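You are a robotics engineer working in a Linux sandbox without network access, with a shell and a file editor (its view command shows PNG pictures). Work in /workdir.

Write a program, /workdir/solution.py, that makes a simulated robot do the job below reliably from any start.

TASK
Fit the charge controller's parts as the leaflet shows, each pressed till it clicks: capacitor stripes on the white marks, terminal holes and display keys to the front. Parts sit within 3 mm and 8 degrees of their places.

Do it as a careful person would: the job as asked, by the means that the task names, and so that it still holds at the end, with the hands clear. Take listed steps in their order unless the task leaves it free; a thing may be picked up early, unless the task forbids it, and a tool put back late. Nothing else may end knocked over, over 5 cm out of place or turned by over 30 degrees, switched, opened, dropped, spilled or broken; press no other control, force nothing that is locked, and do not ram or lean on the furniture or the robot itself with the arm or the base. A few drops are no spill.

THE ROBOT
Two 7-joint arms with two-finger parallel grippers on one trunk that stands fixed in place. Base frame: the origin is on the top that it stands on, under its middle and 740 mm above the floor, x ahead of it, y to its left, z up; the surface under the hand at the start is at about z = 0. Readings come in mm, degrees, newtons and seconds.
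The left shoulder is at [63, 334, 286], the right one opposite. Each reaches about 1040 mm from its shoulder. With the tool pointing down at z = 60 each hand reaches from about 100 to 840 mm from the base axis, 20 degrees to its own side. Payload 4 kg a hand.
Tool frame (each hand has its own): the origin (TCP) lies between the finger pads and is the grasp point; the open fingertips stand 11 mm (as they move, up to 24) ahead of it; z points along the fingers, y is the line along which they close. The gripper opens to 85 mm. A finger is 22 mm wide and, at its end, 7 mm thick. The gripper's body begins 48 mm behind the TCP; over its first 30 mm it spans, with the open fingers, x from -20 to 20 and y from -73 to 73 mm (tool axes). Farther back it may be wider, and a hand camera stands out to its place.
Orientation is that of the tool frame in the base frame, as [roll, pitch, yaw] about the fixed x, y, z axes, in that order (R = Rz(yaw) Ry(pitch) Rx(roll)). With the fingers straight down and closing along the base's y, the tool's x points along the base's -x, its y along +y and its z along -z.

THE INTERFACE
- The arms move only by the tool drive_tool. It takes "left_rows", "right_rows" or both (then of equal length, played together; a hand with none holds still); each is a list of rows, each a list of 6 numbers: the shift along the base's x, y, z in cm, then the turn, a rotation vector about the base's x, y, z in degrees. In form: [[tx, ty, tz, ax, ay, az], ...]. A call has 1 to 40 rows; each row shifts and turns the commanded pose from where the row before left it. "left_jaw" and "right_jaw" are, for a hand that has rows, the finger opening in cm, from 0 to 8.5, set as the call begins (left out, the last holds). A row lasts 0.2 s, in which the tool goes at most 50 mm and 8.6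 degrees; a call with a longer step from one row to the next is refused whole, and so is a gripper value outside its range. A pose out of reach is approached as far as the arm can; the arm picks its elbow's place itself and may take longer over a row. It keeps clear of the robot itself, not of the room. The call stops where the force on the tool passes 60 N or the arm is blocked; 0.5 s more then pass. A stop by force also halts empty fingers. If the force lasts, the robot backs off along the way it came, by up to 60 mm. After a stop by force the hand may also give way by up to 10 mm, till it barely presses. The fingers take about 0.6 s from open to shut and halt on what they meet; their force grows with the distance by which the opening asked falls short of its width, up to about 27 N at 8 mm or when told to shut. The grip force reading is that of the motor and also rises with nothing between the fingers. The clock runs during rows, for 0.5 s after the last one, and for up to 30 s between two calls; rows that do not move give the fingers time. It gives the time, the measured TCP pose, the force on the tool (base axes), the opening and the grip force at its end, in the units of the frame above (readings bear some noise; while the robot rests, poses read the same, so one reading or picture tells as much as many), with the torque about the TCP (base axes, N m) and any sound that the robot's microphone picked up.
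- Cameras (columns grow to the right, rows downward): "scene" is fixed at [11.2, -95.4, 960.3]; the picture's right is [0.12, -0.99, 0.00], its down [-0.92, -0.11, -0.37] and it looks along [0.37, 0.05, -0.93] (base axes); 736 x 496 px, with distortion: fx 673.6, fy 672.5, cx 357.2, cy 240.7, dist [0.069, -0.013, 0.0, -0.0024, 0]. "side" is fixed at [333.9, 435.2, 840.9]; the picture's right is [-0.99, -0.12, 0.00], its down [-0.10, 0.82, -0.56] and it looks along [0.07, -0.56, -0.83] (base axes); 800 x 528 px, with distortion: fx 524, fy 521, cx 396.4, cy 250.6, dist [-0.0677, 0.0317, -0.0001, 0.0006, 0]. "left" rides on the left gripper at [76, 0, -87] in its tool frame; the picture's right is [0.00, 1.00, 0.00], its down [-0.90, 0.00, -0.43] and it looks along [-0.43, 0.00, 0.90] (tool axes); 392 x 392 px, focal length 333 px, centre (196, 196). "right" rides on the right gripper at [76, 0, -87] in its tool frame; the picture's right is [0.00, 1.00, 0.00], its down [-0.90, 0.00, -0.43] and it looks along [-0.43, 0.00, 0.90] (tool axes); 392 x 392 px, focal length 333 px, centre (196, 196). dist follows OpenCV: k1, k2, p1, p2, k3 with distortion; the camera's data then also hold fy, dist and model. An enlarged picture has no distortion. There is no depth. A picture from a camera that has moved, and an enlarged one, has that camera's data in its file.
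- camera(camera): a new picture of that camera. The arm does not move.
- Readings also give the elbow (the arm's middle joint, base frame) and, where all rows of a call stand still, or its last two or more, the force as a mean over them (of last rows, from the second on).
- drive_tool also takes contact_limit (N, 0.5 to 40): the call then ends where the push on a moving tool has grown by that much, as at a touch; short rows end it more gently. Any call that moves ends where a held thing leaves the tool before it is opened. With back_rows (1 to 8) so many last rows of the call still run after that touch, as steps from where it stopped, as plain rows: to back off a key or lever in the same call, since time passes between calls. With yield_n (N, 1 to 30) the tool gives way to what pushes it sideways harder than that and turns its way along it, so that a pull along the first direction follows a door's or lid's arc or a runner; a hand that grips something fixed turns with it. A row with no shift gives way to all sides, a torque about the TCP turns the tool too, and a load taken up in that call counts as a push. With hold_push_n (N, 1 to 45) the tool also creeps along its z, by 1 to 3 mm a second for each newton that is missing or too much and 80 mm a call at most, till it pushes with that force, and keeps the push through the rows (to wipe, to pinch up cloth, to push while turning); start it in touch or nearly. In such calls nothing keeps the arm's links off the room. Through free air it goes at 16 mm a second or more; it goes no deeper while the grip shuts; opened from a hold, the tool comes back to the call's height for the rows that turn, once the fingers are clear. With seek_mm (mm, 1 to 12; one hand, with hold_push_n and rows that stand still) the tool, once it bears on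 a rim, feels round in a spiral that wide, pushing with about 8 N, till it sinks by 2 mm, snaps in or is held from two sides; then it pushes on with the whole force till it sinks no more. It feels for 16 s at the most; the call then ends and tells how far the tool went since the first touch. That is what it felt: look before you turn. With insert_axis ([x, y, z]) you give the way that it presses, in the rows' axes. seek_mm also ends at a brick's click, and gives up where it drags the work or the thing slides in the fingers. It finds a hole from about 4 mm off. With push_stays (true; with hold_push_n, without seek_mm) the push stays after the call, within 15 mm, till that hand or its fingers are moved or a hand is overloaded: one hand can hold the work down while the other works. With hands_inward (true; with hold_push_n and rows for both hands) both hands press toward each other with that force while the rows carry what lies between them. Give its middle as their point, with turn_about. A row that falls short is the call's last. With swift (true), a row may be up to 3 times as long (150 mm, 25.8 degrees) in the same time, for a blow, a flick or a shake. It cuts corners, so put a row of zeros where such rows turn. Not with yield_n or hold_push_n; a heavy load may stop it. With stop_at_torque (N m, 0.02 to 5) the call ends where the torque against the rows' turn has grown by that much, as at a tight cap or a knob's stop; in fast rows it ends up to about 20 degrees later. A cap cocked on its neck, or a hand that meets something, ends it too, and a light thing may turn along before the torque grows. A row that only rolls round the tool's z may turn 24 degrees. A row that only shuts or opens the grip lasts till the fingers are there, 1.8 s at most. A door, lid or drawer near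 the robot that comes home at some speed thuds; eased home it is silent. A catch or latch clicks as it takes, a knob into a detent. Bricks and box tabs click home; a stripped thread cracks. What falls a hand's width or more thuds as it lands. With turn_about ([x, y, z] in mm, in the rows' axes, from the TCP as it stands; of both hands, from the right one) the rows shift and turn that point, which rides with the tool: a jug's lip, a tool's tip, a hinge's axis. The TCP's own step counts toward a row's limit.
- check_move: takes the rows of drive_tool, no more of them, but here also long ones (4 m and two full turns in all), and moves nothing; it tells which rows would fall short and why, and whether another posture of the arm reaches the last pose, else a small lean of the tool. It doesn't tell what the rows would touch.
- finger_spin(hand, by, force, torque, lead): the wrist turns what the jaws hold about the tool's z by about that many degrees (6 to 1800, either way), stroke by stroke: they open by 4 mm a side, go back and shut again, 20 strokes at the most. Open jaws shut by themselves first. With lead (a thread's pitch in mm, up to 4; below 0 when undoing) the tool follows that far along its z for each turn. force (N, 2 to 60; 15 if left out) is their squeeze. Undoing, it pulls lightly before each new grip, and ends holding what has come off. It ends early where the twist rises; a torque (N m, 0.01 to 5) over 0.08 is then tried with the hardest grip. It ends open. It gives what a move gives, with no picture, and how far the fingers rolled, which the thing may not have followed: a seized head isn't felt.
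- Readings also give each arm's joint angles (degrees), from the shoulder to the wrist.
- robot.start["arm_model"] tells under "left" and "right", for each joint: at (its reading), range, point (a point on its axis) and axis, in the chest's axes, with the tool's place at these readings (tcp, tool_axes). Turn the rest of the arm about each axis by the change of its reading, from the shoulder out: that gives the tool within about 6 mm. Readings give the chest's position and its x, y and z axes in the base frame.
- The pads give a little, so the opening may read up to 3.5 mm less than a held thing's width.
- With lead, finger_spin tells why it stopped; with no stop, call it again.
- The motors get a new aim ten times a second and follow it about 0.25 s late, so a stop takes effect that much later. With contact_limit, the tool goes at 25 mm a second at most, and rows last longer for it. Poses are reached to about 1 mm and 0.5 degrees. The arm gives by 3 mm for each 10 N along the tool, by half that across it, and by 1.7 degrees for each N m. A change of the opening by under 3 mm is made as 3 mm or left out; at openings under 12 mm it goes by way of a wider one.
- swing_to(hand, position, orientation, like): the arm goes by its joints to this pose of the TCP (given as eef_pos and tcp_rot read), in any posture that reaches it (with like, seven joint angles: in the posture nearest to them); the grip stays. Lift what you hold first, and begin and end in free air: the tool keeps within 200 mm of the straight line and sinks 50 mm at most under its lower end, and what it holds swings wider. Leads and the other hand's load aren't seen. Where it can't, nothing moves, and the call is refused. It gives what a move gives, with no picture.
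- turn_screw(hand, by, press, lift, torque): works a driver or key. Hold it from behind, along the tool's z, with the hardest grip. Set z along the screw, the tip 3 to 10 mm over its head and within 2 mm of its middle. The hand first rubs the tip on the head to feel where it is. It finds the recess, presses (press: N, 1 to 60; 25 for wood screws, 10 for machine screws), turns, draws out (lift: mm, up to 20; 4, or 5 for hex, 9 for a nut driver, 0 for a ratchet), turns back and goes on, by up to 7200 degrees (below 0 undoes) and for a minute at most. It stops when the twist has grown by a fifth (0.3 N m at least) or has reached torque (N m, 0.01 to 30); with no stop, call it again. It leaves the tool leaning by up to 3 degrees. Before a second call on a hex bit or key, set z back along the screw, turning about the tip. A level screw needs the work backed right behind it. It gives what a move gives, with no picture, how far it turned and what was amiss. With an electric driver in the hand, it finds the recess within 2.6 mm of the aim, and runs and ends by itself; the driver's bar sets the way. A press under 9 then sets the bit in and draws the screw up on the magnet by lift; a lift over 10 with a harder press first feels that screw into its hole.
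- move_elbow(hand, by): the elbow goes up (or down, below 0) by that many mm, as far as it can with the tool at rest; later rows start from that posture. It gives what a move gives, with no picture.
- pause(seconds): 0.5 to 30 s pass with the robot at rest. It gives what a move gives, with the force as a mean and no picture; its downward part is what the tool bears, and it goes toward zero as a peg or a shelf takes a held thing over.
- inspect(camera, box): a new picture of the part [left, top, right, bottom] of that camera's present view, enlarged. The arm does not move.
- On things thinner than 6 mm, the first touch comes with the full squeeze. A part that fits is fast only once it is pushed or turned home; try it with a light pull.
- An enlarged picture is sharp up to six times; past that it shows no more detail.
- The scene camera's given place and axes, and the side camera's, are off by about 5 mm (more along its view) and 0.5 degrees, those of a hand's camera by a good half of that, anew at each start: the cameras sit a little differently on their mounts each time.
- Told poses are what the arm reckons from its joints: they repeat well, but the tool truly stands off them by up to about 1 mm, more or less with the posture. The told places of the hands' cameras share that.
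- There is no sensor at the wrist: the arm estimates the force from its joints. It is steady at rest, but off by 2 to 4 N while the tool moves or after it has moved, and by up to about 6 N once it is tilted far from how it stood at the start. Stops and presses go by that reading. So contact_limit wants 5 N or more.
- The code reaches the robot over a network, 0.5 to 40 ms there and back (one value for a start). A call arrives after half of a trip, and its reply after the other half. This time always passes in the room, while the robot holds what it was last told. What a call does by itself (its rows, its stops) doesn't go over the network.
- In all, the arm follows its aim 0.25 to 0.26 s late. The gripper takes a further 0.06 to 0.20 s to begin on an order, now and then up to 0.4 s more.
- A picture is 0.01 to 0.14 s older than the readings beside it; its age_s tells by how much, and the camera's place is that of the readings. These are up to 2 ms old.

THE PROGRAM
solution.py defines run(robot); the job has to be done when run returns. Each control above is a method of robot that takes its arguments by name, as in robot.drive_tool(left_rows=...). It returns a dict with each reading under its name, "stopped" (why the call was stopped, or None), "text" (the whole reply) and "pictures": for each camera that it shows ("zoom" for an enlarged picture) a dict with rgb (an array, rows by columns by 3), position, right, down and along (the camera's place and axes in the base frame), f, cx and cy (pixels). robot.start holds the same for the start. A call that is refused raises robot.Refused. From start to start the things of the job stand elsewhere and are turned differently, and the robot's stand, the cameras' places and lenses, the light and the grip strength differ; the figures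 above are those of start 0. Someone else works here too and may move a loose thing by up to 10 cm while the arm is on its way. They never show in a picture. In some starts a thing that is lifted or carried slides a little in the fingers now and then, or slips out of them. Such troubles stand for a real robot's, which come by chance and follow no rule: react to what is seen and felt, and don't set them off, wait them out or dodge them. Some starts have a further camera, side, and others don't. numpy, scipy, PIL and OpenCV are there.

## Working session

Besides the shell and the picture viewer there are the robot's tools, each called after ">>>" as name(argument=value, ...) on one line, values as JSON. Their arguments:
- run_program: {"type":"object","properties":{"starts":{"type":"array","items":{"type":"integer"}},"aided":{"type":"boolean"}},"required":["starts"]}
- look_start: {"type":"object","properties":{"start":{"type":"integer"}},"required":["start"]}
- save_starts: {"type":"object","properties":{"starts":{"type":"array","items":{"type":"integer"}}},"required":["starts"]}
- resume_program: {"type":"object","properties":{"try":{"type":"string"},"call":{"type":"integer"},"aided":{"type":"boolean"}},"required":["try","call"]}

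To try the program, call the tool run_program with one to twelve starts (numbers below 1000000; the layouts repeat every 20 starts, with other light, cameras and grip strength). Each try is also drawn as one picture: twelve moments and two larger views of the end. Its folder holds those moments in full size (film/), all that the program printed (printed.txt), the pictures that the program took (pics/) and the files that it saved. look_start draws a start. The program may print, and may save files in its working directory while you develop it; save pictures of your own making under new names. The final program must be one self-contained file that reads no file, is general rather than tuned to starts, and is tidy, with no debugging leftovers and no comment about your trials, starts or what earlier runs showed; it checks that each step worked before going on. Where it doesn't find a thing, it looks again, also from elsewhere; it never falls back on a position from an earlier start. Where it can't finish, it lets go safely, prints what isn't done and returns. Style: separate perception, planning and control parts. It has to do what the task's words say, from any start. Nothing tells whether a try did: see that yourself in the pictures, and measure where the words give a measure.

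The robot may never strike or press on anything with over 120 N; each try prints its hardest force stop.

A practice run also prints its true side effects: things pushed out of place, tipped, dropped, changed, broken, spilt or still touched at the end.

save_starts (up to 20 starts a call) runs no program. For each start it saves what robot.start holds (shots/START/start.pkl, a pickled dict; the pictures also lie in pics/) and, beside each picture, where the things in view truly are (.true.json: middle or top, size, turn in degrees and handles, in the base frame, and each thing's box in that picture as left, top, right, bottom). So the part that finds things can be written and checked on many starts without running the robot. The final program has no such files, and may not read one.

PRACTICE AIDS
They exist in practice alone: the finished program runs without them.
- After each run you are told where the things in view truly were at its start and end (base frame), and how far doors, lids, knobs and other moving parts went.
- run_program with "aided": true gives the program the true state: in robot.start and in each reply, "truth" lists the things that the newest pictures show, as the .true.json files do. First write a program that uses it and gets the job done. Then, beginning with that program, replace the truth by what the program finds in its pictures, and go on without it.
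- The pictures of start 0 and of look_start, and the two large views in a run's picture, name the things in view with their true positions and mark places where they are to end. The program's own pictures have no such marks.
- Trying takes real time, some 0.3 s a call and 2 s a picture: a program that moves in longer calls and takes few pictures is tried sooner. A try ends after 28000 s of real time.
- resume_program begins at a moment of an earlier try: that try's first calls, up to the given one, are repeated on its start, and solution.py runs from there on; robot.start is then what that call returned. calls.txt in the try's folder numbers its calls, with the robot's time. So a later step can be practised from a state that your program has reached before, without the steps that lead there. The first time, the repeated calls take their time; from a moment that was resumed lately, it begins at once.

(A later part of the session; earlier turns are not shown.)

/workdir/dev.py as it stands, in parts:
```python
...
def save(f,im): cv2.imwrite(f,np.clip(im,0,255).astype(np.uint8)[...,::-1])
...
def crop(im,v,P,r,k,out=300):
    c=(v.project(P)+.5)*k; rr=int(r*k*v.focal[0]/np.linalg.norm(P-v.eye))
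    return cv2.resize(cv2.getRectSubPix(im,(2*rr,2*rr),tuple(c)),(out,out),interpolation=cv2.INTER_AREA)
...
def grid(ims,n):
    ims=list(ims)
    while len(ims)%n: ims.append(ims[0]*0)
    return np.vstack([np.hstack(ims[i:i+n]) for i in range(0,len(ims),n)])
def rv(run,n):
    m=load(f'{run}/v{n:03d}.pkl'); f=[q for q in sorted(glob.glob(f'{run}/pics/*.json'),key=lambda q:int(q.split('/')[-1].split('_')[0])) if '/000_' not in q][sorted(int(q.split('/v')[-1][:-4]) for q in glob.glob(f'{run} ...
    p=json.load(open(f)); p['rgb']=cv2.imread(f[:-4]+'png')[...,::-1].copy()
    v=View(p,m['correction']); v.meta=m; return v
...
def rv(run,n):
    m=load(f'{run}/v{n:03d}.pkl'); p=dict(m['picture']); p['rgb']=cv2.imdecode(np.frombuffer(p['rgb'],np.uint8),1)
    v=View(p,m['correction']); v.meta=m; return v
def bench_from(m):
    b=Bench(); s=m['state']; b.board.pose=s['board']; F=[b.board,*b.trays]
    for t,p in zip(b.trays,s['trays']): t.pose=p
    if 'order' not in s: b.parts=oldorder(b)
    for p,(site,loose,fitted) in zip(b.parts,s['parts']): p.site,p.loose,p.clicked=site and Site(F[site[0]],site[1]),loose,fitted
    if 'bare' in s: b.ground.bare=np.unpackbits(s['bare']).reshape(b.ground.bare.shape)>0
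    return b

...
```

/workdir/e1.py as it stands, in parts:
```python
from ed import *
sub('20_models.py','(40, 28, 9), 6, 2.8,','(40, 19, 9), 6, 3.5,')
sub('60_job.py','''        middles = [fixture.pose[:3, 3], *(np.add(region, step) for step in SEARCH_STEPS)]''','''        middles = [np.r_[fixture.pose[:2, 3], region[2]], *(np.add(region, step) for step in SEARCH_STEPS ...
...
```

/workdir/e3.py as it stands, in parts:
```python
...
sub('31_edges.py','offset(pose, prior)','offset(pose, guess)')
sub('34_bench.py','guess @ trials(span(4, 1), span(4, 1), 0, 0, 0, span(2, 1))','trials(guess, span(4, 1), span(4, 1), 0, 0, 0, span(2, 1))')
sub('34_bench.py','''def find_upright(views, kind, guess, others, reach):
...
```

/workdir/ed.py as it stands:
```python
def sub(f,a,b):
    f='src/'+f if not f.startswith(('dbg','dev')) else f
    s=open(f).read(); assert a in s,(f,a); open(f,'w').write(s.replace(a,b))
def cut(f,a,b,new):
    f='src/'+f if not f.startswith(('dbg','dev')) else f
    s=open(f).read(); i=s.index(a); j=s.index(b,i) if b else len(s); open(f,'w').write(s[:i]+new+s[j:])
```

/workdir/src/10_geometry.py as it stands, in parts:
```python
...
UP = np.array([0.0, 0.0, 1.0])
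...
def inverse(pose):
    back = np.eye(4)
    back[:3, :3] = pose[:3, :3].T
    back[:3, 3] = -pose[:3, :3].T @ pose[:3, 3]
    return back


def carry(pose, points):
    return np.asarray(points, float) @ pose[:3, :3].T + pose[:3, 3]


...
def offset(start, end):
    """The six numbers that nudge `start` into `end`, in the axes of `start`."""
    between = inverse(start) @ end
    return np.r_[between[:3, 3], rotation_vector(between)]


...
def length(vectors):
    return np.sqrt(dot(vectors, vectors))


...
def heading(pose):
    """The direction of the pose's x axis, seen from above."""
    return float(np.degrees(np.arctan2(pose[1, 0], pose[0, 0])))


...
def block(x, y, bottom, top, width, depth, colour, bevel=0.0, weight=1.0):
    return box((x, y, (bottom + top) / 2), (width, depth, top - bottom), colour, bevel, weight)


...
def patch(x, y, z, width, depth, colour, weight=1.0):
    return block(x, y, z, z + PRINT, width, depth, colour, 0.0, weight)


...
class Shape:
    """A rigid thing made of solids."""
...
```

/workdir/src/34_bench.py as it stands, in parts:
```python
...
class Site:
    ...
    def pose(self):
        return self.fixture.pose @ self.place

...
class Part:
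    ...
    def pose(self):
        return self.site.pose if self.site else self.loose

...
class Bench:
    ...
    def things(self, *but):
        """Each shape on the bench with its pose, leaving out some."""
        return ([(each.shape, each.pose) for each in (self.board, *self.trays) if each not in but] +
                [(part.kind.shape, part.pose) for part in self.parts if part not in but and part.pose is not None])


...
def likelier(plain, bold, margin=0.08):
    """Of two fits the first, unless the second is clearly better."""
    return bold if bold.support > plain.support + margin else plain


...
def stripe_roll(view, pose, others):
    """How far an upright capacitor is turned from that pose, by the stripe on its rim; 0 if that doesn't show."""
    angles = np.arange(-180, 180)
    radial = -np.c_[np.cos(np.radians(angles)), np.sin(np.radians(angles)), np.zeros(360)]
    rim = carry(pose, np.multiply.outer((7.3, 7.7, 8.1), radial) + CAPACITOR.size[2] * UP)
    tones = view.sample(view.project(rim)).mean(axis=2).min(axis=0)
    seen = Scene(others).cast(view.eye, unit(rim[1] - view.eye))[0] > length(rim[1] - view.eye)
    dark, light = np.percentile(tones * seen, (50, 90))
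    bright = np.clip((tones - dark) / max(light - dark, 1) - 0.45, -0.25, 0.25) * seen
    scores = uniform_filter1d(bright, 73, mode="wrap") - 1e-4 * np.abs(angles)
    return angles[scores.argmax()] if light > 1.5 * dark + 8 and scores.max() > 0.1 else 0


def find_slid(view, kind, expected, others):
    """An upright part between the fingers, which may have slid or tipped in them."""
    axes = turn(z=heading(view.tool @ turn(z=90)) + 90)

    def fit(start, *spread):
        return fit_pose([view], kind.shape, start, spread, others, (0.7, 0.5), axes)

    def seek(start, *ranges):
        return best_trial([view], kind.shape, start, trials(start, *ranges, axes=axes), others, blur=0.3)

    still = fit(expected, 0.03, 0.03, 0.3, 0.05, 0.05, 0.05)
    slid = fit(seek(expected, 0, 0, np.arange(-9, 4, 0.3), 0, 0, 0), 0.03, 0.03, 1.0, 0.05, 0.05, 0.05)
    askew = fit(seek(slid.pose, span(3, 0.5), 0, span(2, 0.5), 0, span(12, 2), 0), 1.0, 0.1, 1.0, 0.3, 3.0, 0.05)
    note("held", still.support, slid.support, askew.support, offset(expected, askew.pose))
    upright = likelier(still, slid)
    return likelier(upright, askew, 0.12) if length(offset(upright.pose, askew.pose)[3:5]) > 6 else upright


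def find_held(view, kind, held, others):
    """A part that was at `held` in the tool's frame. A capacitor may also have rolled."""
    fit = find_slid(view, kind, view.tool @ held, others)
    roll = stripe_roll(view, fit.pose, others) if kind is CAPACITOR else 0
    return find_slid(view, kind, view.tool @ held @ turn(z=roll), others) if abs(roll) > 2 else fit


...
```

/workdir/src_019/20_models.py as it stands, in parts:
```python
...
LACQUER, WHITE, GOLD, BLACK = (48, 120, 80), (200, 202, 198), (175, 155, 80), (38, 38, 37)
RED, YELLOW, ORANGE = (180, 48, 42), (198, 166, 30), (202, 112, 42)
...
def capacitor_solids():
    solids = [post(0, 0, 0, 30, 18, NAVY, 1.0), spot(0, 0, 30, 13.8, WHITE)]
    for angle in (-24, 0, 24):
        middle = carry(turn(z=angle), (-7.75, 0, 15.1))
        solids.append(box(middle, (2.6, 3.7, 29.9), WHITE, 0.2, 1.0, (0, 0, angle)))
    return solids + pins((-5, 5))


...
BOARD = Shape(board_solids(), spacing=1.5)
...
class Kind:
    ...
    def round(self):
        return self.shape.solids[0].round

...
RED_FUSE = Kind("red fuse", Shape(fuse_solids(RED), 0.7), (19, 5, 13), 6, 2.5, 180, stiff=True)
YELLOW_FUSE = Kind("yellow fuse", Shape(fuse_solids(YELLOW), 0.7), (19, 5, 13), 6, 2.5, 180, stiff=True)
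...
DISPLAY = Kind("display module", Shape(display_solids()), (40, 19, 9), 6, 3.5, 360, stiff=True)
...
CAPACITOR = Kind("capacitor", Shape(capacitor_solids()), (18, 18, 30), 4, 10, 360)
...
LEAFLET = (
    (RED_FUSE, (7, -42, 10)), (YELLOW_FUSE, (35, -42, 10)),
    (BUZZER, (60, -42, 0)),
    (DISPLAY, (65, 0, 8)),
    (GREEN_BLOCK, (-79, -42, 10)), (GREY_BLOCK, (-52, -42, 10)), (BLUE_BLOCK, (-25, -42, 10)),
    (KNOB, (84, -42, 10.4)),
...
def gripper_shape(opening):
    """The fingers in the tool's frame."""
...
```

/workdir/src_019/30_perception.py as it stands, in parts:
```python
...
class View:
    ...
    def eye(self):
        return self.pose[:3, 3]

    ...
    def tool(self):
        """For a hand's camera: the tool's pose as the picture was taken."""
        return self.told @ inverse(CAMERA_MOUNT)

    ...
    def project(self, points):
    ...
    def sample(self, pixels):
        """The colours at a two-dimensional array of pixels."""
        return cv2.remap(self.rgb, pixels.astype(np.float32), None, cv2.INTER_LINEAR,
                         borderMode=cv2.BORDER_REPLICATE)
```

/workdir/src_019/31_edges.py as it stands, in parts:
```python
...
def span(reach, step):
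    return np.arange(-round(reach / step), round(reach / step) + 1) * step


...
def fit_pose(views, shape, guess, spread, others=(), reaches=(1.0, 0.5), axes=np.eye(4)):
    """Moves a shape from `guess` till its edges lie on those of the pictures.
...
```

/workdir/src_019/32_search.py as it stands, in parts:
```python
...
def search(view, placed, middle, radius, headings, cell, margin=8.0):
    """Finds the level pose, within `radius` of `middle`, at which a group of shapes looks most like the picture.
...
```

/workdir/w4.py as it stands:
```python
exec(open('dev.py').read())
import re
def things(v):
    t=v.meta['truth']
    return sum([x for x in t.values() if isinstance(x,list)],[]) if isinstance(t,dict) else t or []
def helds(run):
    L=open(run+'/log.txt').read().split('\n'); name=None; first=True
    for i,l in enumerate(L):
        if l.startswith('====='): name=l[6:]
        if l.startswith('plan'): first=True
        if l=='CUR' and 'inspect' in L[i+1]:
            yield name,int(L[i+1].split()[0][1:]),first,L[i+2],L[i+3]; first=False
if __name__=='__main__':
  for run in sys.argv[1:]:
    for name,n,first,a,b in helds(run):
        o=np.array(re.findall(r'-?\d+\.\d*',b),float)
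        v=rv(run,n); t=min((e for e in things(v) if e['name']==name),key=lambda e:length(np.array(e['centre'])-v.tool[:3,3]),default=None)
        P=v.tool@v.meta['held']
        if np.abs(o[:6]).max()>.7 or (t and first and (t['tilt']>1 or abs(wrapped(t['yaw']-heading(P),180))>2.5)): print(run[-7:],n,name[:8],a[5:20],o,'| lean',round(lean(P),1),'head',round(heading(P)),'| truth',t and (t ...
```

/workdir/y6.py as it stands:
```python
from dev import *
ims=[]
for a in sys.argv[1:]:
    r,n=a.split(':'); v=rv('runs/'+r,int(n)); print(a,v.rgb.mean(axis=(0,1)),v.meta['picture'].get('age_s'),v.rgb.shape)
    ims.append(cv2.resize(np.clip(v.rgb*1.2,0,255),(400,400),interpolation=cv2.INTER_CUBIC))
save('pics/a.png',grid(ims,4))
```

```bash
cd /workdir && cat > y9.sh <<'E'
awk -v a="===== $2" 'index($0,a)==1&&!d{f=1;d=1;print;next} /=====/&&index($0,a)!=1{f=0} f' runs/$1/log.txt | grep -v "CUR\|SWING" | sed -e 's/aim-cam.*//' -e 's/E[-0-9.]* //' | cut -c1-130 | grep -v "^   #[0-9]* [0-9.]* [lr]\|camera" | sed -e 's/^   //' -e 's/  */ /g' -e 's/\(touch \[ *[-0-9.]* [-0-9.]* [-0-9.]*\).*/\1]/' -e 's/\(close board \[ *[-0-9.]* [-0-9.]* [-0-9.]*\).*/\1]/' | tr '\n' ' ' | sed -e 's/close board/\nclose/g' -e 's/inspect [a-z]*//g'; echo
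E
bash y9.sh 019_start60 buzzer; bash y9.sh 019_start67 yellow;  bash y9.sh 019_start61 yellow; bash y9.sh 019_start62 yellow; bash y9.sh 019_start60 yellow; bash y9.sh 017_start57 ring
```

```text
===== buzzer plan board right 0.00 0.05 13.98 26.00 [ 295.44 -116.52 29.68] #87   above [-0.17 -0.68 -0.31 0. -0. -0. ] 0.93 #90   at [ 0.61 -0.05 -1.61 -0. 0. -0.02] 0.85 
close [ 1.17 0.77 -0.99] #97   held 0.83 0.91 0.93 [ 0.97 0.04 -3.26 -0.1 2.92 -0.01] hand [ 0. 0. -1.3 -0. 0. -0. ] 0.91 touch [-0.02 0.17 3.13] rim 3.03 
close [-0. -0.03 -0.07] #103   held 0.91 0.92 0.94 [ 1.05 0.03 -2.1 -0.09 3.24 -0.01] hand [ 0. 0. -0.01 -0. 0. -0. ] 0.91 touch [ 0.26 0.02 3.18] rim 3.08 rim 2.98 
close [ 0.06 -0.03 -0.08] #110   held 0.90 0.90 0.91 [ 0.96 0.03 -1.91 -0.14 3.46 -0.01] hand [ 0. 0. 0.06 -0. 0. -0. ] 0.90 touch [-0.11 0.45 3.] rim 3.00 
close [ 0.03 0.16 0.27] #116   held 0.91 0.91 0.93 [ 1. 0.02 -1.82 -0.12 2.54 -0.01] hand [ 0. 0. 0.09 -0. 0. 0. ] 0.91 touch [-1.47 0.78 4.12] rim 3.82 
close [ 0.09 -0.25 -0.21] #122   held 0.89 0.89 0.86 [ 1.05 0.01 -1.95 -0.12 2.48 -0.01] hand [ 0. 0. 0.09 -0. -0. -0. ] 0.89 touch [-0.36 0.14 3.21] rim 3.11 
close [-0.05 -0.07 -0.07] #128   held 0.86 0.86 0.93 [ 1.03 0.03 -2.1 -0.12 2.98 -0.01] hand [ 0. 0. -0.02 -0. 0. 0. ] 0.86 touch [-0.1 -1.14 4.51] rim 4.31 
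close [ 0.05 0.09 0.24] #134   held 0.93 0.93 0.93 [ 1.27 0.01 -1.65 -0.14 -0.6 0. ] hand [ 0.01 0.01 0.09 -0. -0. 0. ] 0.93 touch [-0.16 0.17 3.04] rim 3.04 rim -1.36 
===== yellow fuse plan board left 0.00 0.00 5.00 17.00 [294.09 -92.88 39.51] #56   above [ 0.02 -0.43 0.04 0. 0. 0.06] 0.98 #59   at [-0.25 -0.12 -0.65 0. 0. 0.06] 0.94 
close [ 1.32 -0.21 0.11] #66   held 0.78 0.78 0.74 [-0.54 -0. 1.39 0. 12.36 0.03] hand [-0. 0. 0.19 -0. -0. 0. ] 0.78 touch [ 0.82 0.1 5.7] rim 4.90 rim 4.60 
close [0.05 0.01 0.03] #73   held 0.78 0.78 0.85 [-0.55 0.01 1.2 -0. 12.41 -0. ] hand [-0. 0. 0.03 0. -0. 0. ] 0.78 touch [ 0.96 -0.05 5.64] rim 5.24 rim 4.94 
close [-0.07 -0.07 -0.04] #80   held 0.80 0.80 0.89 [-0.17 -0. 1.78 0. 12.85 0. ] hand [-0. 0. 0.02 0. -0. 0. ] 0.80 touch [ 0.02 0.22 5.58] rim 4.88 rim 3.08 push 15 2.58 False push 19 -0.42 True 
===== yellow fuse plan board left 15.00 15.04 5.00 17.00 [296.03 -93.31 39.22] #55   above [ 0.2 0.12 -0.02 0. 0. -0.02] 0.94 #58   at [-0.56 -0.03 -0.83 0. 0. 0.03] 0.96 
close [-0.51 0.13 0.69] #65   held 0.89 0.89 0.69 [-1.49 -0.04 -0.96 0.01 1.09 -0.01] hand [-0. -0. 0.15 0. -0. -0. ] 0.89 touch [ 0.75 -0.15 5.69] rim 5.21 rim 5.18 
close [-0.19 -0.15 0.11] #72   held 0.93 0.93 0.86 [-1.44 -0.03 -1.06 0.03 1.1 0. ] hand [-0. -0. 0.03 0. -0. -0. ] 0.93 touch [0.57 0.1 5.73] rim 5.21 rim 4.25 push 15 4.15 False push 19 2.17 False push 23 -1.13 True 
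===== yellow fuse plan board left 0.00 0.04 5.00 17.00 [295.41 -92.2 38.9 ] #57   above [ 0.37 -0.02 -0.02 0. -0. -0.08] 0.93 #60   at [-0.46 -0.05 -1.02 0. -0. 0.21] 0.89 
close [ 0.47 -0.97 0.63] #67   held 0.88 0.87 0.87 [-0.49 -0.03 1.45 0. 12.45 0.04] hand [-0.01 -0. 0.3 -0. -0. -0. ] 0.88 touch [ 0.79 -0.03 5.84] rim 5.14 rim 4.74 
close [-0.3 -0.15 0.08] #74   held 0.92 0.92 0.92 [-0.51 -0.03 1.18 0. 12.42 0.04] hand [-0. -0. 0.09 -0. -0. -0. ] 0.92 touch [ 0.6 0.12 5.58] rim 4.58 rim 4.38 push 15 4.38 False push 19 -0.72 True 
===== yellow fuse plan board left 0.00 0.04 5.00 17.00 [296.18 -92.7 38.59] #56   above [ 0.18 -0.29 -0.06 0. -0. -0.11] 0.98 #59   at [-0.19 -0.07 -0.48 0. -0. 0.19] 0.94 
close [-0.94 -0.7 0.84] #66   held 0.79 0.89 0.77 [-0.75 -0.1 -0.77 0.1 -1. -0. ] hand [-0. -0. 0.32 0. -0. -0. ] 0.89 touch [ 0.86 0.19 6.06] rim 5.16 rim 4.96 
close [-0.29 -0.12 0.26] #73   held 0.86 0.86 0.78 [-0.94 -0.1 -1.45 0.09 -1.9 0. ] hand [-0. 0. -0.03 -0. -0. 0. ] 0.86 touch [ 1.35 0.05 5.93] rim 5.02 rim 3.32 push 15 2.82 False push 19 -0.28 True 
===== ring choke plan board right 30.00 29.95 8.80 26.01 [336.43 -72.41 29.61] #262   above [1.15 0.37 0. 0. 0. 0.07] 0.93 #265   at [-0.46 0.05 -0.5 0. 0. -0.01] 0.93 
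close [-2.25 -1.16 -0.51] #272   held 0.67 0.67 0.92 [-1.68 0.24 -1.68 -0.06 -2.32 0.02] hand [-1.68 0.24 -1.68 -0.06 -2.32 0.02] 0.92 touch [ 0.09 -0.53 3.62] rim 3.64 
close [-0.08 -0.35 0.16] #278   held 0.93 0.93 0.92 [ 1.73 0.02 0.42 -0.04 -2.98 0.02] hand [ 0. 0.01 0.1 -0. -0. 0. ] 0.93 touch [ 0.51 0.09 3.39] rim 3.41 rim 3.41 
close [ 0.19 0.26 -0.24] #285   held 0.88 0.85 0.88 [-2.26 0.01 0.02 0.07 -2.91 0.01] hand [ 0. 0. -0.08 0. 0. 0. ] 0.88 touch [-0.09 -0.82 3.43] rim 3.45 
close [-0.14 -0.06 0.06] #291   held 0.93 0.93 0.90 [ 1.92 -0. 0.35 -0.03 -3.16 -0.01] hand [ 0. -0. -0.01 0. 0. -0. ] 0.93 touch [ 1.15 0.34 3.41] rim 3.43 
close [ 0.05 -0.14 0.] #297   held 0.88 0.86 0.92 [ 1.89 -0. 0.38 -0.02 -4.27 0.03] hand [ 0. -0. 0.16 -0. -0. 0. ] 0.88 touch [-0.02 -0.24 3.65] rim 3.66 
close [ 0.05 0.14 0.2] #303   held 0.85 0.84 0.91 [ 0.22 -0. 0.51 0.06 -2.72 0.02] hand [ 0. 0. 0.12 -0. 0. 0. ] 0.85 touch [ 0.25 0.37 3.74] rim 3.66 
close [-0.08 0.01 -0.01] #309   held 0.90 0.89 0.91 [ 0.98 -0. -0.08 -0.01 -3.61 0.02] hand [-0. -0. 0.28 0. -0. 0. ] 0.90 touch [ 0.29 -0.02 4.04] rim 3.98 rim 4.00 
close [-0.06 -0.02 -0.2] #316   held 0.75 0.73 0.69 [-2.48 -0.01 -0.42 0.07 0.74 -0. ] hand [-0. -0. 0.14 0. -0. -0. ] 0.75 touch [-1.87 -0.26 1.05] push 15 -0.05 False push 19 -0.51 True 
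```

```bash
cd /workdir && export OMP_NUM_THREADS=1 OPENBLAS_NUM_THREADS=1; cat > y10.py <<'E'
from dev import *
import re,collections
R=collections.defaultdict(list); T=collections.defaultdict(list)
for run in sorted(glob.glob('runs/019_*')):
    L=open(run+'/log.txt').read().split('\n'); idx=-1; first=False
    ns=[]
    for i,l in enumerate(L):
        if l.startswith('====='): idx+=1; first=True
        if l.startswith('touch') and first and idx<16: T[idx].append([float(x) for x in re.findall(r'-?\d+\.\d*',l)][:3]); first=False
        if l.startswith('review'): ns.append(int(L[i-1].split()[0][1:]))
    for k,n in enumerate(ns[:16]):
        v=rv(run,n); b=bench_from(v.meta); p=b.parts[k]
        f=fit_pose([v],p.kind.shape,p.pose,(1.5,1.5,.02,.02,.02,.02),b.things(p),(1.5,1,.5))
        R[k].append(carry(inverse(p.seat.pose),f.pose[:3,3])[:2])
for k in range(16): print(f'{LEAFLET[k][0].name[:12]:13}',LEAFLET[k][1],'seen',np.median(R[k],0),np.std(R[k],0),'touch',np.median(T[k],0),np.std(T[k],0))
E
python y10.py
```

```text
red fuse      (7, -42, 10) seen [-0.2   0.13] [0.22 0.07] touch [-0.47  0.01  5.99] [0.43 0.17 0.36]
yellow fuse   (35, -42, 10) seen [0.73 0.17] [0.08 0.04] touch [ 0.79 -0.03  6.06] [0.33 0.13 0.44]
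buzzer        (60, -42, 0) seen [0.09 0.02] [0.05 0.04] touch [-0.02 -0.03  1.01] [0.18 0.29 1.03]
display modu  (65, 0, 8) seen [-0.28 -0.01] [0.11 0.06] touch [-0.46  0.02  6.02] [0.16 0.23 0.39]
green termin  (-79, -42, 10) seen [-0.32 -0.11] [0.17 0.1 ] touch [0.15 0.11 1.3 ] [0.43 0.09 0.55]
grey termina  (-52, -42, 10) seen [-0.23 -0.11] [0.11 0.1 ] touch [0.15 0.16 1.54] [0.25 0.21 0.35]
blue termina  (-25, -42, 10) seen [-0.23 -0.09] [0.08 0.07] touch [0.11 0.02 1.51] [0.24 0.19 0.58]
menu knob     (84, -42, 10.4) seen [ 0.06 -0.02] [0.1  0.13] touch [-0.23  0.07  1.56] [0.43 0.28 3.01]
relay         (-71, 0, 0) seen [ 0.22 -0.11] [0.19 0.08] touch [0.21 0.32 1.47] [0.22 0.21 0.33]
relay         (-29, 0, 0) seen [ 0.11 -0.11] [0.11 0.1 ] touch [-0.13  0.03  0.97] [0.28 0.21 0.2 ]
ring choke    (13, 0, 0) seen [ 0.71 -0.06] [0.04 0.19] touch [ 0.04 -0.08  1.32] [0.26 0.29 0.86]
heat sink     (27, 40, 0) seen [ 0.   -0.01] [0.07 0.11] touch [-0.31 -0.06  1.64] [0.16 0.19 0.31]
heat sink     (69, 40, 0) seen [ 0.02 -0.06] [0.07 0.13] touch [-0.21  0.05  1.51] [0.29 0.16 4.39]
capacitor     (-77, 40, 0) seen [-0.07 -0.05] [0.12 0.09] touch [0.06 0.14 1.12] [0.18 0.19 0.69]
capacitor     (-46, 40, 0) seen [-0.04 -0.04] [0.07 0.1 ] touch [0.13 0.11 1.47] [0.3  0.16 0.3 ]
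capacitor     (-15, 40, 0) seen [-0.03 -0.02] [0.05 0.09] touch [ 0.13 -0.01  1.08] [0.28 0.28 0.96]
```

```bash
cd /workdir && export OMP_NUM_THREADS=1 OPENBLAS_NUM_THREADS=1; cat > y11.py <<'E'
from dev import *
import re,collections
R=collections.defaultdict(list)
items={'red':[patch(7,-42,0,25.8,20,RED),block(7,-42,0,10,23,9,BLACK,.5,.3)],'yel':[patch(35,-42,0,25.8,20,YELLOW),block(35,-42,0,10,23,9,BLACK,.5,.3)]}
for run in sorted(glob.glob('runs/019_*'))[:6]:
    ns=sorted(int(q.split('/v')[-1][:-4]) for q in glob.glob(f'{run}/v*.pkl'))[1:6]
    for n in ns:
        v=rv(run,n); b=bench_from(v.meta); B=fit_pose([v],BOARD,search(v,[(BOARD,np.eye(4))],b.board.pose[:3,3],20,[heading(b.board.pose)],1.5)[1],(8,8,8,1,1,2),reaches=(3,2,1,.5)).pose
        for k,s in items.items():
            f=fit_pose([v],Shape(s),B,(1.5,1.5,.02,.02,.02,.02),[(Shape(BOARD.solids[:1]),B)],(1.5,1,.5)); R[k].append(offset(B,f.pose)[:2])
for k in R: print(k,np.median(R[k],0),np.std(R[k],0))
E
python y11.py
```

```text
red [-0.1   0.02] [0.08 0.07]
yel [0.04 0.04] [0.05 0.1 ]
```

```bash
cd /workdir && export OMP_NUM_THREADS=1 OPENBLAS_NUM_THREADS=1; python - <<'E'
from ed import *
sub('20_models.py','(RED_FUSE, (7, -42, 10)), (YELLOW_FUSE, (35, -42, 10)),','(RED_FUSE, (6.8, -42, 10)), (YELLOW_FUSE, (35.7, -42, 10)),')
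sub('20_models.py','(DISPLAY, (65, 0, 8)),','(DISPLAY, (64.7, 0, 8)),')
cut('34_bench.py','    askew = fit(seek','def find_held','''    level = fit(seek(slid.pose, span(2, 0.4), 0, span(2, 0.4), 0, 0, 0), 1.0, 0.1, 1.0, 0.05, 0.05, 0.05)
    askew = fit(seek(slid.pose, span(3, 0.5), 0, span(2, 0.5), 0, span(12, 2), 0), 1.0, 0.1, 1.0, 0.3, 3.0, 0.05)
    note("held", still.support, slid.support, level.support, askew.support, offset(expected, askew.pose))
    upright = likelier(still, slid)
    tipped = length(offset(upright.pose, askew.pose)[3:5]) > 6 and askew.support > max(upright.support, level.support) + 0.12
    return askew if tipped else upright


''')
E
cat > y12.py <<'E'
from dev import *
def note(*a): print(*[round(x,2) if isinstance(x,float) else x for x in a])
import dev; dev.note=note
for a in sys.argv[1:]:
    r,n=a.split(':'); v=rv('runs/'+r,int(n)); m=v.meta; b=bench_from(m); i,=[x for x in m['state']['load'].values() if x is not None]; p=b.parts[i]
    f=find_slid(v,p.kind,v.tool@m['held'],b.things(p)+[(gripper_shape(m['opening']),v.tool)]); print(a,p.kind.name,offset(v.tool@m['held'],f.pose))
E
python y12.py 019_start59:66 019_start59:73 019_start63:241 019_start67:73 019_start67:80
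```

```text
held 0.62 0.62 0.93 0.89 [  1.48   0.03   1.06  -0.02 -11.39   0.01]
019_start59:66 yellow fuse [-0.  0.  0. -0. -0.  0.]
held 0.64 0.63 0.84 0.83 [ 1.2  -0.01  1.08 -0.01 -1.31 -0.  ]
019_start59:73 yellow fuse [ 0.   -0.    0.07  0.    0.   -0.  ]
held 0.7 0.7 0.72 0.92 [-0.68 -0.07  1.03  0.22  7.08 -0.02]
019_start63:241 menu knob [-0.68 -0.07  1.03  0.22  7.08 -0.02]
held 0.78 0.78 0.83 0.85 [-0.55  0.01  1.2  -0.   12.41 -0.  ]
019_start67:73 yellow fuse [-0.    0.    0.03  0.   -0.    0.  ]
held 0.8 0.8 0.74 0.89 [-0.17 -0.    1.78  0.   12.85  0.  ]
019_start67:80 yellow fuse [-0.    0.    0.02  0.   -0.    0.  ]
```

```bash
cd /workdir && export OMP_NUM_THREADS=1 OPENBLAS_NUM_THREADS=1; cat x2.py; bash y9.sh 019_start58 capac
```

```text
exec(open('w4.py').read().split("if __name__")[0])
for run in sorted(glob.glob('runs/01[57]_*')):
  out=[]
  for name,n,first,a,b in helds(run):
    if name!='capacitor': continue
    v=rv(run,n); P=v.tool@v.meta['held']
    ts=[e for e in things(v) if e['name']=='capacitor']
    if not ts or lean(P)>10: continue
    t=min(ts,key=lambda e:length(np.array(e['centre'])-v.tool[:3,3]))
    others=[(gripper_shape(v.meta['opening']),v.tool)]
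    try: others=bench_from(v.meta).things()+others
    except Exception: pass
    others=[o for o in others if o[0] is not CAPACITOR.shape or length(o[1][:3,3]-P[:3,3])>15]
    f=find_held(v,CAPACITOR,v.meta['held'],others)
    out.append(f"{wrapped(t['yaw']-heading(P)):.0f}:{wrapped(t['yaw']-heading(f.pose)):.0f}({offset(P,f.pose)[2]:.1f},{f.support:.2f})")
  print(run[-11:],*out)
===== capacitor plan board left 0.00 0.02 17.99 30.00 [376.83 17.63 29.05] #334   above [-0.13 -0.19 -0.38 0. -0. -0.01] 0.89 #337   at [-0.22 -0.06 -0.43 -0. -0. 0.13] 0.78 
close [ 1.43 1.58 0.36] #344   held 0.49 0.51 0.58 [-0.91 -0.15 -1.09 0.33 -0.71 -0. ] held 0.51 0.51 0.59 [-0.92 -0.06 -1.1 0.26 -0.74 -0. ] hand [-0. -0. 0.11 0. -0. 5. ] 0.51 touch [0.42 0.08 2.99] rim 2.89 
close [-0.07 -0.06 0.21] #350   held 0.47 0.53 0.59 [-0.88 -0.06 -1.18 0.23 -0.78 -0.01] hand [-0. -0.01 0.02 0.01 -0. 0. ] 0.47 touch [-0.21 0.1 2.87] rim 2.77 push 15 2.37 False push 19 -0.04 True ===== capacitor plan board left 0.00 0.04 17.99 30.00 [378.12 -14.6 29.63] #361   above [ 0.35 0.19 -0.3 -0. 0. 0.13] 0.72 #364   at [-0.14 0.04 -0.37 -0. -0. 0.07] 0.85 
close [ 0.16 0.08 -0.18] #371   held 0.67 0.68 0.62 [-0.26 -0.17 -0.83 0.13 -0.5 -0. ] held 0.70 0.70 0.63 [-0.26 -0.16 -0.82 0.11 -0.5 -0. ] hand [-0. -0.05 -0.25 0.05 -0.01 3. ] 0.70 touch [-0.11 -0.04 0.9] push 15 0.60 False push 19 -0.30 True ===== capacitor plan board right 0.00 0.04 17.98 30.00 [378.26 -45.76 29.47] #383   above [-0.23 -0.02 -0.49 0. -0. 0.06] 0.88 #386   at [ 0.36 0.02 -0.79 0. -0. 0.1 ] 0.93 
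close [-1.82 -1.76 -0.1] #393   held 0.79 0.79 0.79 [-0.36 0.1 0.72 0.01 0.02 -0.02] hand [-0. 0.05 0.33 -0.04 0. -0.01] 0.79 touch [-0.27 -0.47 3.17] rim 3.17 
close [ 0.14 0.07 0.22] #399   held 0.73 0.73 0.74 [-0.41 0.05 0.4 0.05 0.13 -0.01] hand [-0.01 0.02 0.01 -0.01 -0. -0.01] 0.73 touch [ 0.08 0.12 0.48] push 15 0.19 False push 19 -0.62 True 
close [ 2.16 1.34 0.19] #414   review red fuse [ 0.19 -0.14 0.16 -0.03 0.01 -0.02] 0.96 #415   review yellow fuse [ 0.38 0.07 -0.22 0.01 0.02 -0.02] 0.90 #416   review buzzer [ 0.01 0.04 -0.03 -0.01 0. -0. ] 0.78 #417   review display module [-0.43 -0.07 -0.14 0.02 -0.02 -0.07] 0.83 #418   review green terminal block [ 0.02 -0.01 -0.07 -0. 0. 0.03] 0.60 #419   review grey terminal block [-0.02 0.03 0.03 0. 0. -0.01] 0.63 #420   review blue terminal block [-0.11 -0.01 0.1 0.01 -0.01 0. ] 0.72 #421   review menu knob [ 0.14 0.09 -0.05 -0.03 0.02 -0. ] 0.79 #422   review relay [ 0.26 -0.19 -0.4 -0.01 0.03 -0.04] 0.96 #423   review relay [ 0.11 -0.14 -0.1 0.02 0.03 -0.02] 0.85 #424   review ring choke [-0.13 -0.09 -0.1 -0.02 -0.02 0.01] 0.74 #425   review heat sink [-0.12 -0.03 -0.05 0.04 -0.05 -0.04] 0.68 #426   review heat sink [ 0.13 0.01 -0.02 -0.02 0.06 -0.01] 0.59 #427   review capacitor [ 0.01 -0.11 -0.22 0.07 -0.02 -0. ] 0.77 #428   review capacitor [-0.05 -0.17 -0.09 0.05 -0.03 -0. ] 0.74 #429   review capacitor [-0.08 -0.13 -0.07 0.06 -0.05 -0. ] 0.71 
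```

```bash
cd /workdir && export OMP_NUM_THREADS=1 OPENBLAS_NUM_THREADS=1; sed -i "s#runs/01\[57\]_\*#runs/'+sys.argv[1]+'_*#" x2.py; python x2.py 019; python y6.py 019_start58:334 019_start58:337 019_start58:344 019_start58:371
```

```text
019_start58 0:-5(0.1,0.51) -5:-5(0.0,0.47) 0:-3(-0.3,0.70) -0:-0(0.3,0.79) 0:0(0.0,0.73)
019_start59 -0:-0(0.3,0.61) -0:-0(0.0,0.66) 0:0(-0.3,0.76) 1:1(0.6,0.70) 0:0(-0.1,0.80)
019_start60 13:2(0.6,0.62) -0:-0(0.0,0.71) 1:1(0.3,0.77)
019_start61 -0:-0(0.2,0.69) -0:-0(0.5,0.65) 1:1(0.2,0.81)
019_start62 0:0(0.3,0.69) -0:-0(0.1,0.65) -1:-1(0.1,0.77)
019_start63 -0:-0(0.2,0.67) -1:-1(0.3,0.65) -0:-0(-0.0,0.74)
019_start64 -0:-0(0.3,0.59) -0:-0(0.0,0.70) -0:-0(0.2,0.81)
019_start65 0:0(0.1,0.69) -0:-0(0.0,0.64) 0:0(-0.1,0.78)
019_start66
019_start67 0:0(0.2,0.68) 0:0(0.1,0.78) -0:-0(0.0,0.81)
019_start58:334 [116.7  142.5  140.42] 0.041 (392, 392, 3)
019_start58:337 [85.72 97.38 96.28] 0.038 (392, 392, 3)
019_start58:344 [62.84 88.51 76.69] 0.039 (392, 392, 3)
019_start58:371 [62.67 82.41 73.23] 0.037 (392, 392, 3)
```

View /workdir/pics/a.png

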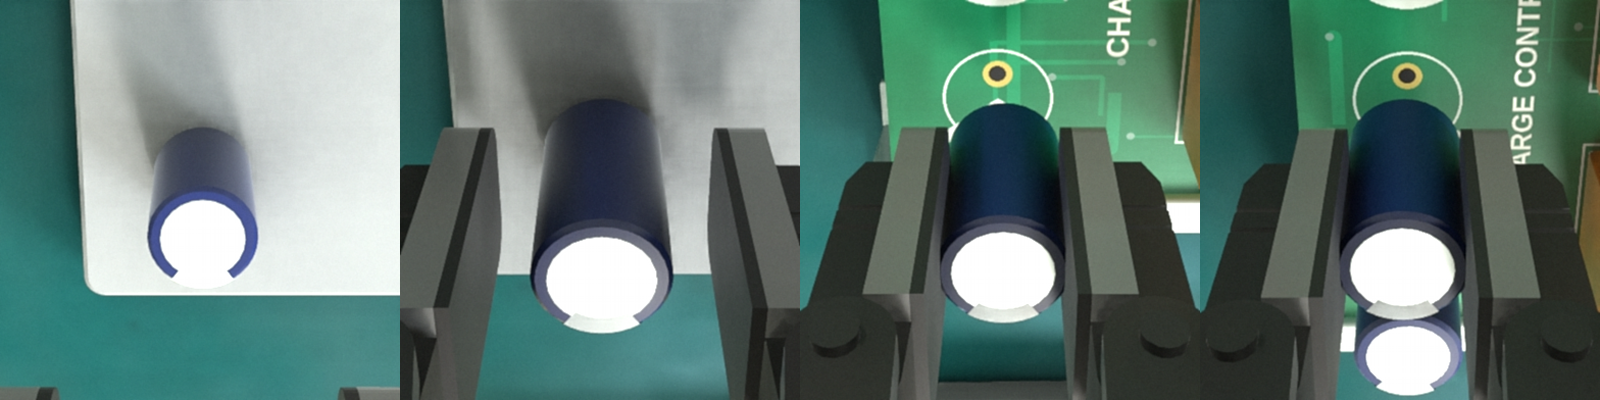

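```bash
cd /workdir && export OMP_NUM_THREADS=1 OPENBLAS_NUM_THREADS=1; cat > y13.py <<'E'
exec(open('w4.py').read().split("if __name__")[0])
def prof(view,pose,others):
    angles = np.arange(-180, 180)
    radial = -np.c_[np.cos(np.radians(angles)), np.sin(np.radians(angles)), np.zeros(360)]
    rim = carry(pose, np.multiply.outer((6.5,6.9,7.3, 7.7, 8.1,8.5,8.9), radial) + CAPACITOR.size[2] * UP)
    return view.sample(view.project(rim)).mean(axis=2)
for r,n in (('019_start58',344),('019_start58',371),('019_start59',None)):
    if n is None: n=[x[1] for x in helds('runs/'+r) if x[0]=='capacitor'][0]
    v=rv('runs/'+r,n); P=v.tool@v.meta['held']; t=prof(v,P,[])
    print(t[:,120:241:5].astype(int))
E
python y13.py
```

```text
[[254 254 255 255 254 254 242 180 186 203 208 206 223 229 222 236 245 244 241 253 254 255 254 254 255]
 [108 160 175 192 227 228 227 182 185 192 190 187 190 189 190 189 182 182 185 249 254 254 254 254 255]
 [ 80  81  84  86  89  89 152 179 181 187 189 191 195 195 193 190 190 188 185 227 239 241 224 232 228]
 [ 76  79  83  86  89  91 158 178 182 186 190 192 193 196 193 192 192 187 186 139 114 115 112 107  92]
 [ 65  75  78  84  90  91 166 181 183 188 190 195 198 200 196 198 195 192 189 140 115 116 113 102  81]
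 [ 63  67  76  74 108 103 168 184 185 189 200 195 197 201 200 203 200 195 194 145 115 114 109  95  71]
 [ 78  88  87  89  88  91 103 118 128 144 165 170 179 181 184 189 190 188 198 138 114 118  93  71  43]]
[[231 218 228 238 237 233 149 162 167 168 173 170 168 167 164 166 174 170 167 198 253 253 253 253 254]
 [ 71  75  75  85  88  88 156 164 169 172 176 175 175 176 172 170 174 173 172 194 226 238 239 236 247]
 [ 67  72  75  78  78  82 158 168 171 174 175 175 180 178 175 176 175 171 171 168  99 106  99  94  93]
 [ 67  72  75  77  78  83 161 165 170 175 175 179 179 181 179 178 176 172 170 162  98  99  98  92  80]
 [ 49  63  66  72  76  84 163 167 175 179 178 185 186 186 184 182 181 175 173 163 102 100  98  89  74]
 [ 97 111 111 107  47  51  80  91 103 113 118 141 152 160 165 170 177 164 160 162  64  83  77  59  47]
 [ 73 109 108 101  55  41  35  33  36  45  52  93 105 106 106  72  55  57  44  44  38  40  47  58 101]]
[[230 232 235 235 237 240 147 157 154 147 153 148 151 156 154 143 144 138 134 247 246 240 230 215 194]
 [152 188 183 216 217 208 152 152 154 160 165 162 163 166 164 151 150 148 140 248 249 248 239 216 192]
 [ 63  65  67  65  64  64 147 157 160 164 165 164 164 165 164 158 155 149 148  79  75  77  59  48  37]
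 [ 63  65  68  68  70  70 155 160 161 165 170 168 169 166 166 164 157 152 149  78  76  72  61  49  35]
 [ 63  63  66  66  69  67 156 160 167 169 170 169 171 166 166 164 160 154 150  85  76  68  57  45  30]
 [ 27  37  68  83  75  92 160 170 172 171 171 175 179 175 170 167 162 157 155  99  97  82  64  30  20]
 [ 78  76  78  77  74  75  75  76  78  90  94  82  95  82 106 112 104  96  91  67  67  72  70  71  48]]
```

```bash
cd /workdir && export OMP_NUM_THREADS=1 OPENBLAS_NUM_THREADS=1; python - <<'E'
from ed import *
sub('34_bench.py','(7.3, 7.7, 8.1), radial','(7.6, 8.0, 8.3), radial')
sub('34_bench.py','uniform_filter1d(bright, 73,','uniform_filter1d(bright, 65,')
sub('34_bench.py','if abs(roll) > 2 else fit','if abs(roll) > 3 else fit')
sub('20_models.py','for angle in (-24, 0, 24):','for angle in (-21, 0, 21):')
sub('20_models.py','(2.6, 3.7, 29.9)','(2.6, 3.3, 29.9)')
E
python x2.py 019;  python x2.py '01[57]'
```

```text
019_start58 0:0(0.1,0.50) -5:-5(0.0,0.46) 0:0(-0.2,0.68) -0:-0(0.3,0.49) 0:0(0.0,0.44)
019_start59 -0:-0(0.3,0.63) -0:-0(0.0,0.67) 0:0(-0.3,0.74) 1:1(0.6,0.70) 0:0(-0.1,0.46)
019_start60 13:2(0.6,0.62) -0:-0(0.0,0.72) 1:1(0.3,0.49)
019_start61 -0:-0(0.2,0.70) -0:-0(0.5,0.66) 1:-3(0.2,0.63)
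019_start62 0:0(0.3,0.70) -0:-0(0.1,0.65) -1:-1(0.1,0.48)
019_start63 -0:-0(0.2,0.69) -1:-1(0.3,0.68) -0:-0(-0.0,0.47)
019_start64 -0:-0(0.3,0.61) -0:-0(0.0,0.71) -0:-0(0.2,0.56)
019_start65 0:0(0.1,0.71) -0:-0(0.0,0.67) 0:0(-0.1,0.49)
019_start66
019_start67 0:0(0.2,0.70) 0:0(0.1,0.54) -0:-0(0.0,0.58)
015_start27 -0:17(1.5,0.50) 0:0(0.1,0.53) -18:-4(0.4,0.65) -12:-4(0.1,0.67)
015_start28 -0:-0(-0.1,0.70) 0:0(-0.1,0.73) 0:0(0.3,0.49)
015_start29 0:0(0.2,0.70) -0:-0(0.0,0.73) -0:-0(0.4,0.49)
015_start30 -0:-0(0.4,0.69) -0:-0(0.1,0.53) 0:0(0.3,0.53)
015_start31 -0:-0(0.1,0.67) -1:-1(0.2,0.73) -1:-1(0.0,0.73) 0:0(0.2,0.50)
015_start32 -0:-0(0.0,0.68) -1:-1(0.1,0.70) -1:-1(0.3,0.46)
015_start33 -1:-1(-0.1,0.56) 0:0(-0.1,0.72) 0:0(0.3,0.59)
015_start34 -0:-0(0.2,0.62) 20:4(1.6,0.72) 20:4(0.0,0.74) 20:4(0.0,0.73) 20:4(-0.0,0.74) 20:4(-0.0,0.72) 20:4(-0.0,0.72) 19:3(0.1,0.72) 19:3(-0.0,0.74)
015_start35 -0:-0(0.2,0.72) -0:-0(0.2,0.56) -0:-0(0.3,0.49)
/015_start5 0:0(0.3,0.67) -1:3(-2.4,0.63)
017_start52 -0:-0(0.0,0.72) -1:-1(0.0,0.71) -0:-0(0.2,0.50)
017_start53 0:0(0.1,0.61) -1:-1(0.3,0.66) -0:-0(0.0,0.63) -0:-0(0.4,0.50)
017_start54
017_start55 -0:-0(0.3,0.65) -0:-0(0.2,0.51) -0:-0(0.4,0.51)
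017_start56 -0:-0(0.3,0.66) -0:-0(0.1,0.69) -0:-0(0.2,0.46)
017_start57 -0:-0(0.1,0.60) -11:-0(0.3,0.68) -14:-1(0.0,0.77) -14:-1(-0.0,0.70) -15:-2(0.0,0.75) -15:-2(0.0,0.76) -14:-2(0.0,0.74) -15:-3(0.0,0.74) -14:-1(-0.1,0.63) -14:-2(0.1,0.73) -14:-2(0.0,0.73) -15:-3(0.0,0.75) -2:-2(0.3,0.77) 1:1(-0.0,0.67) 1:1(0.0,0.64) 1:1(0.0,0.67) 1:1(0.0,0.67) 1:1(-0.0,0.67) 0:0(0.0,0.68)
```

```bash
cd /workdir && export OMP_NUM_THREADS=1 OPENBLAS_NUM_THREADS=1; python - <<'E'
from ed import *
sub('20_models.py','for angle in (-21, 0, 21):','for angle in (-24, 0, 24):')
sub('20_models.py','(2.6, 3.3, 29.9)','(2.6, 3.7, 29.9)')
E
sed -i 's/out.append(f"{wrapped(t\[.yaw.\]-heading(P)):.0f}/if max(abs(wrapped(t["yaw"]-heading(q))) for q in (P,f.pose))>1.5: out.append(f"#{n} {wrapped(t['"'yaw'"']-heading(P)):.0f}/' x2.py; python x2.py '01[579]' | grep "#"
```

```text
015_start27 #377 -0:17(1.5,0.49) #415 -18:-4(0.4,0.59) #439 -12:-4(0.1,0.52)
015_start34 #431 20:4(1.6,0.62) #437 20:4(0.0,0.63) #443 20:4(-0.0,0.61) #449 20:4(-0.0,0.59) #455 20:4(-0.0,0.58) #461 20:4(0.0,0.55) #467 19:3(0.1,0.57) #473 19:3(-0.0,0.58)
017_start57 #397 -11:-0(0.3,0.68) #403 -14:-1(0.0,0.77) #410 -14:-1(-0.0,0.70) #416 -15:-2(0.0,0.75) #422 -15:-3(0.0,0.76) #428 -14:-2(0.0,0.75) #434 -15:-3(0.0,0.74) #441 -14:-1(-0.1,0.62) #447 -14:-2(0.1,0.73) #453 -14:-2(0.0,0.73) #459 -15:-3(0.0,0.74) #602 -2:-2(0.3,0.63)
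019_start58 #350 -5:-5(0.0,0.47)
019_start60 #388 13:2(0.6,0.62)
019_start61 #366 1:-3(0.2,0.45)
```

```bash
cd /workdir && export OMP_NUM_THREADS=1 OPENBLAS_NUM_THREADS=1; cat > y14.py <<'E'
exec(open('w4.py').read().split("if __name__")[0])
ims=[]
for a in sys.argv[1:]:
    r,n=a.split(':'); v=rv('runs/'+r,int(n)); P=v.tool@v.meta['held']; others=[(gripper_shape(v.meta['opening']),v.tool)]
    f=find_slid(v,CAPACITOR,P,others); angles=np.arange(-180,180,10); radial = -np.c_[np.cos(np.radians(angles)), np.sin(np.radians(angles)), np.zeros(36)]
    k=3; im=cv2.resize(np.clip(v.rgb,0,255).astype(np.uint8),None,fx=k,fy=k,interpolation=cv2.INTER_CUBIC)
    for q in (v.project(carry(f.pose,8*radial+30*UP))+.5)*k: cv2.circle(im,tuple(np.round(q).astype(int)),2,(255,0,255),-1)
    ims.append(crop(im,v,carry(f.pose,(0,0,22)),17,k,390)); print(a,offset(P,f.pose),f.support,stripe_roll(v,f.pose,others))
save('pics/a.png',grid(ims,4))
E
python y14.py 015_start27:377 015_start27:415 015_start34:431 019_start61:366 019_start60:388 017_start57:403 019_start58:344 019_start63:$(python - <<'E'
exec(open('w4.py').read().split("if __name__")[0])
print([x[1] for x in helds('runs/019_start63') if x[0]=='capacitor'][-1])
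E
)
```

```text
015_start27:377 [-0.01  0.    1.48 -0.01  0.01 -0.  ] 0.5583660591842923 -17
015_start27:415 [ 0.01 -0.    0.47  0.    0.01 -0.  ] 0.47339341914554434 -14
015_start34:431 [-0.    0.02  1.63 -0.03  0.    0.  ] 0.5003975172764781 16
019_start61:366 [ 0.01 -0.02  0.18  0.05  0.02  0.  ] 0.7377581992765646 4
019_start60:388 [-0.01  0.    0.63 -0.   -0.01 -0.  ] 0.5905519813728974 11
017_start57:403 [-0.    0.01 -0.02  0.   -0.   -0.  ] 0.7039577531155484 -13
019_start58:344 [-0.   -0.    0.13  0.   -0.   -0.  ] 0.49453505728189856 2
019_start63:407 [ 0.01 -0.08 -0.01  0.06  0.01  0.02] 0.6923972237556429 0
```

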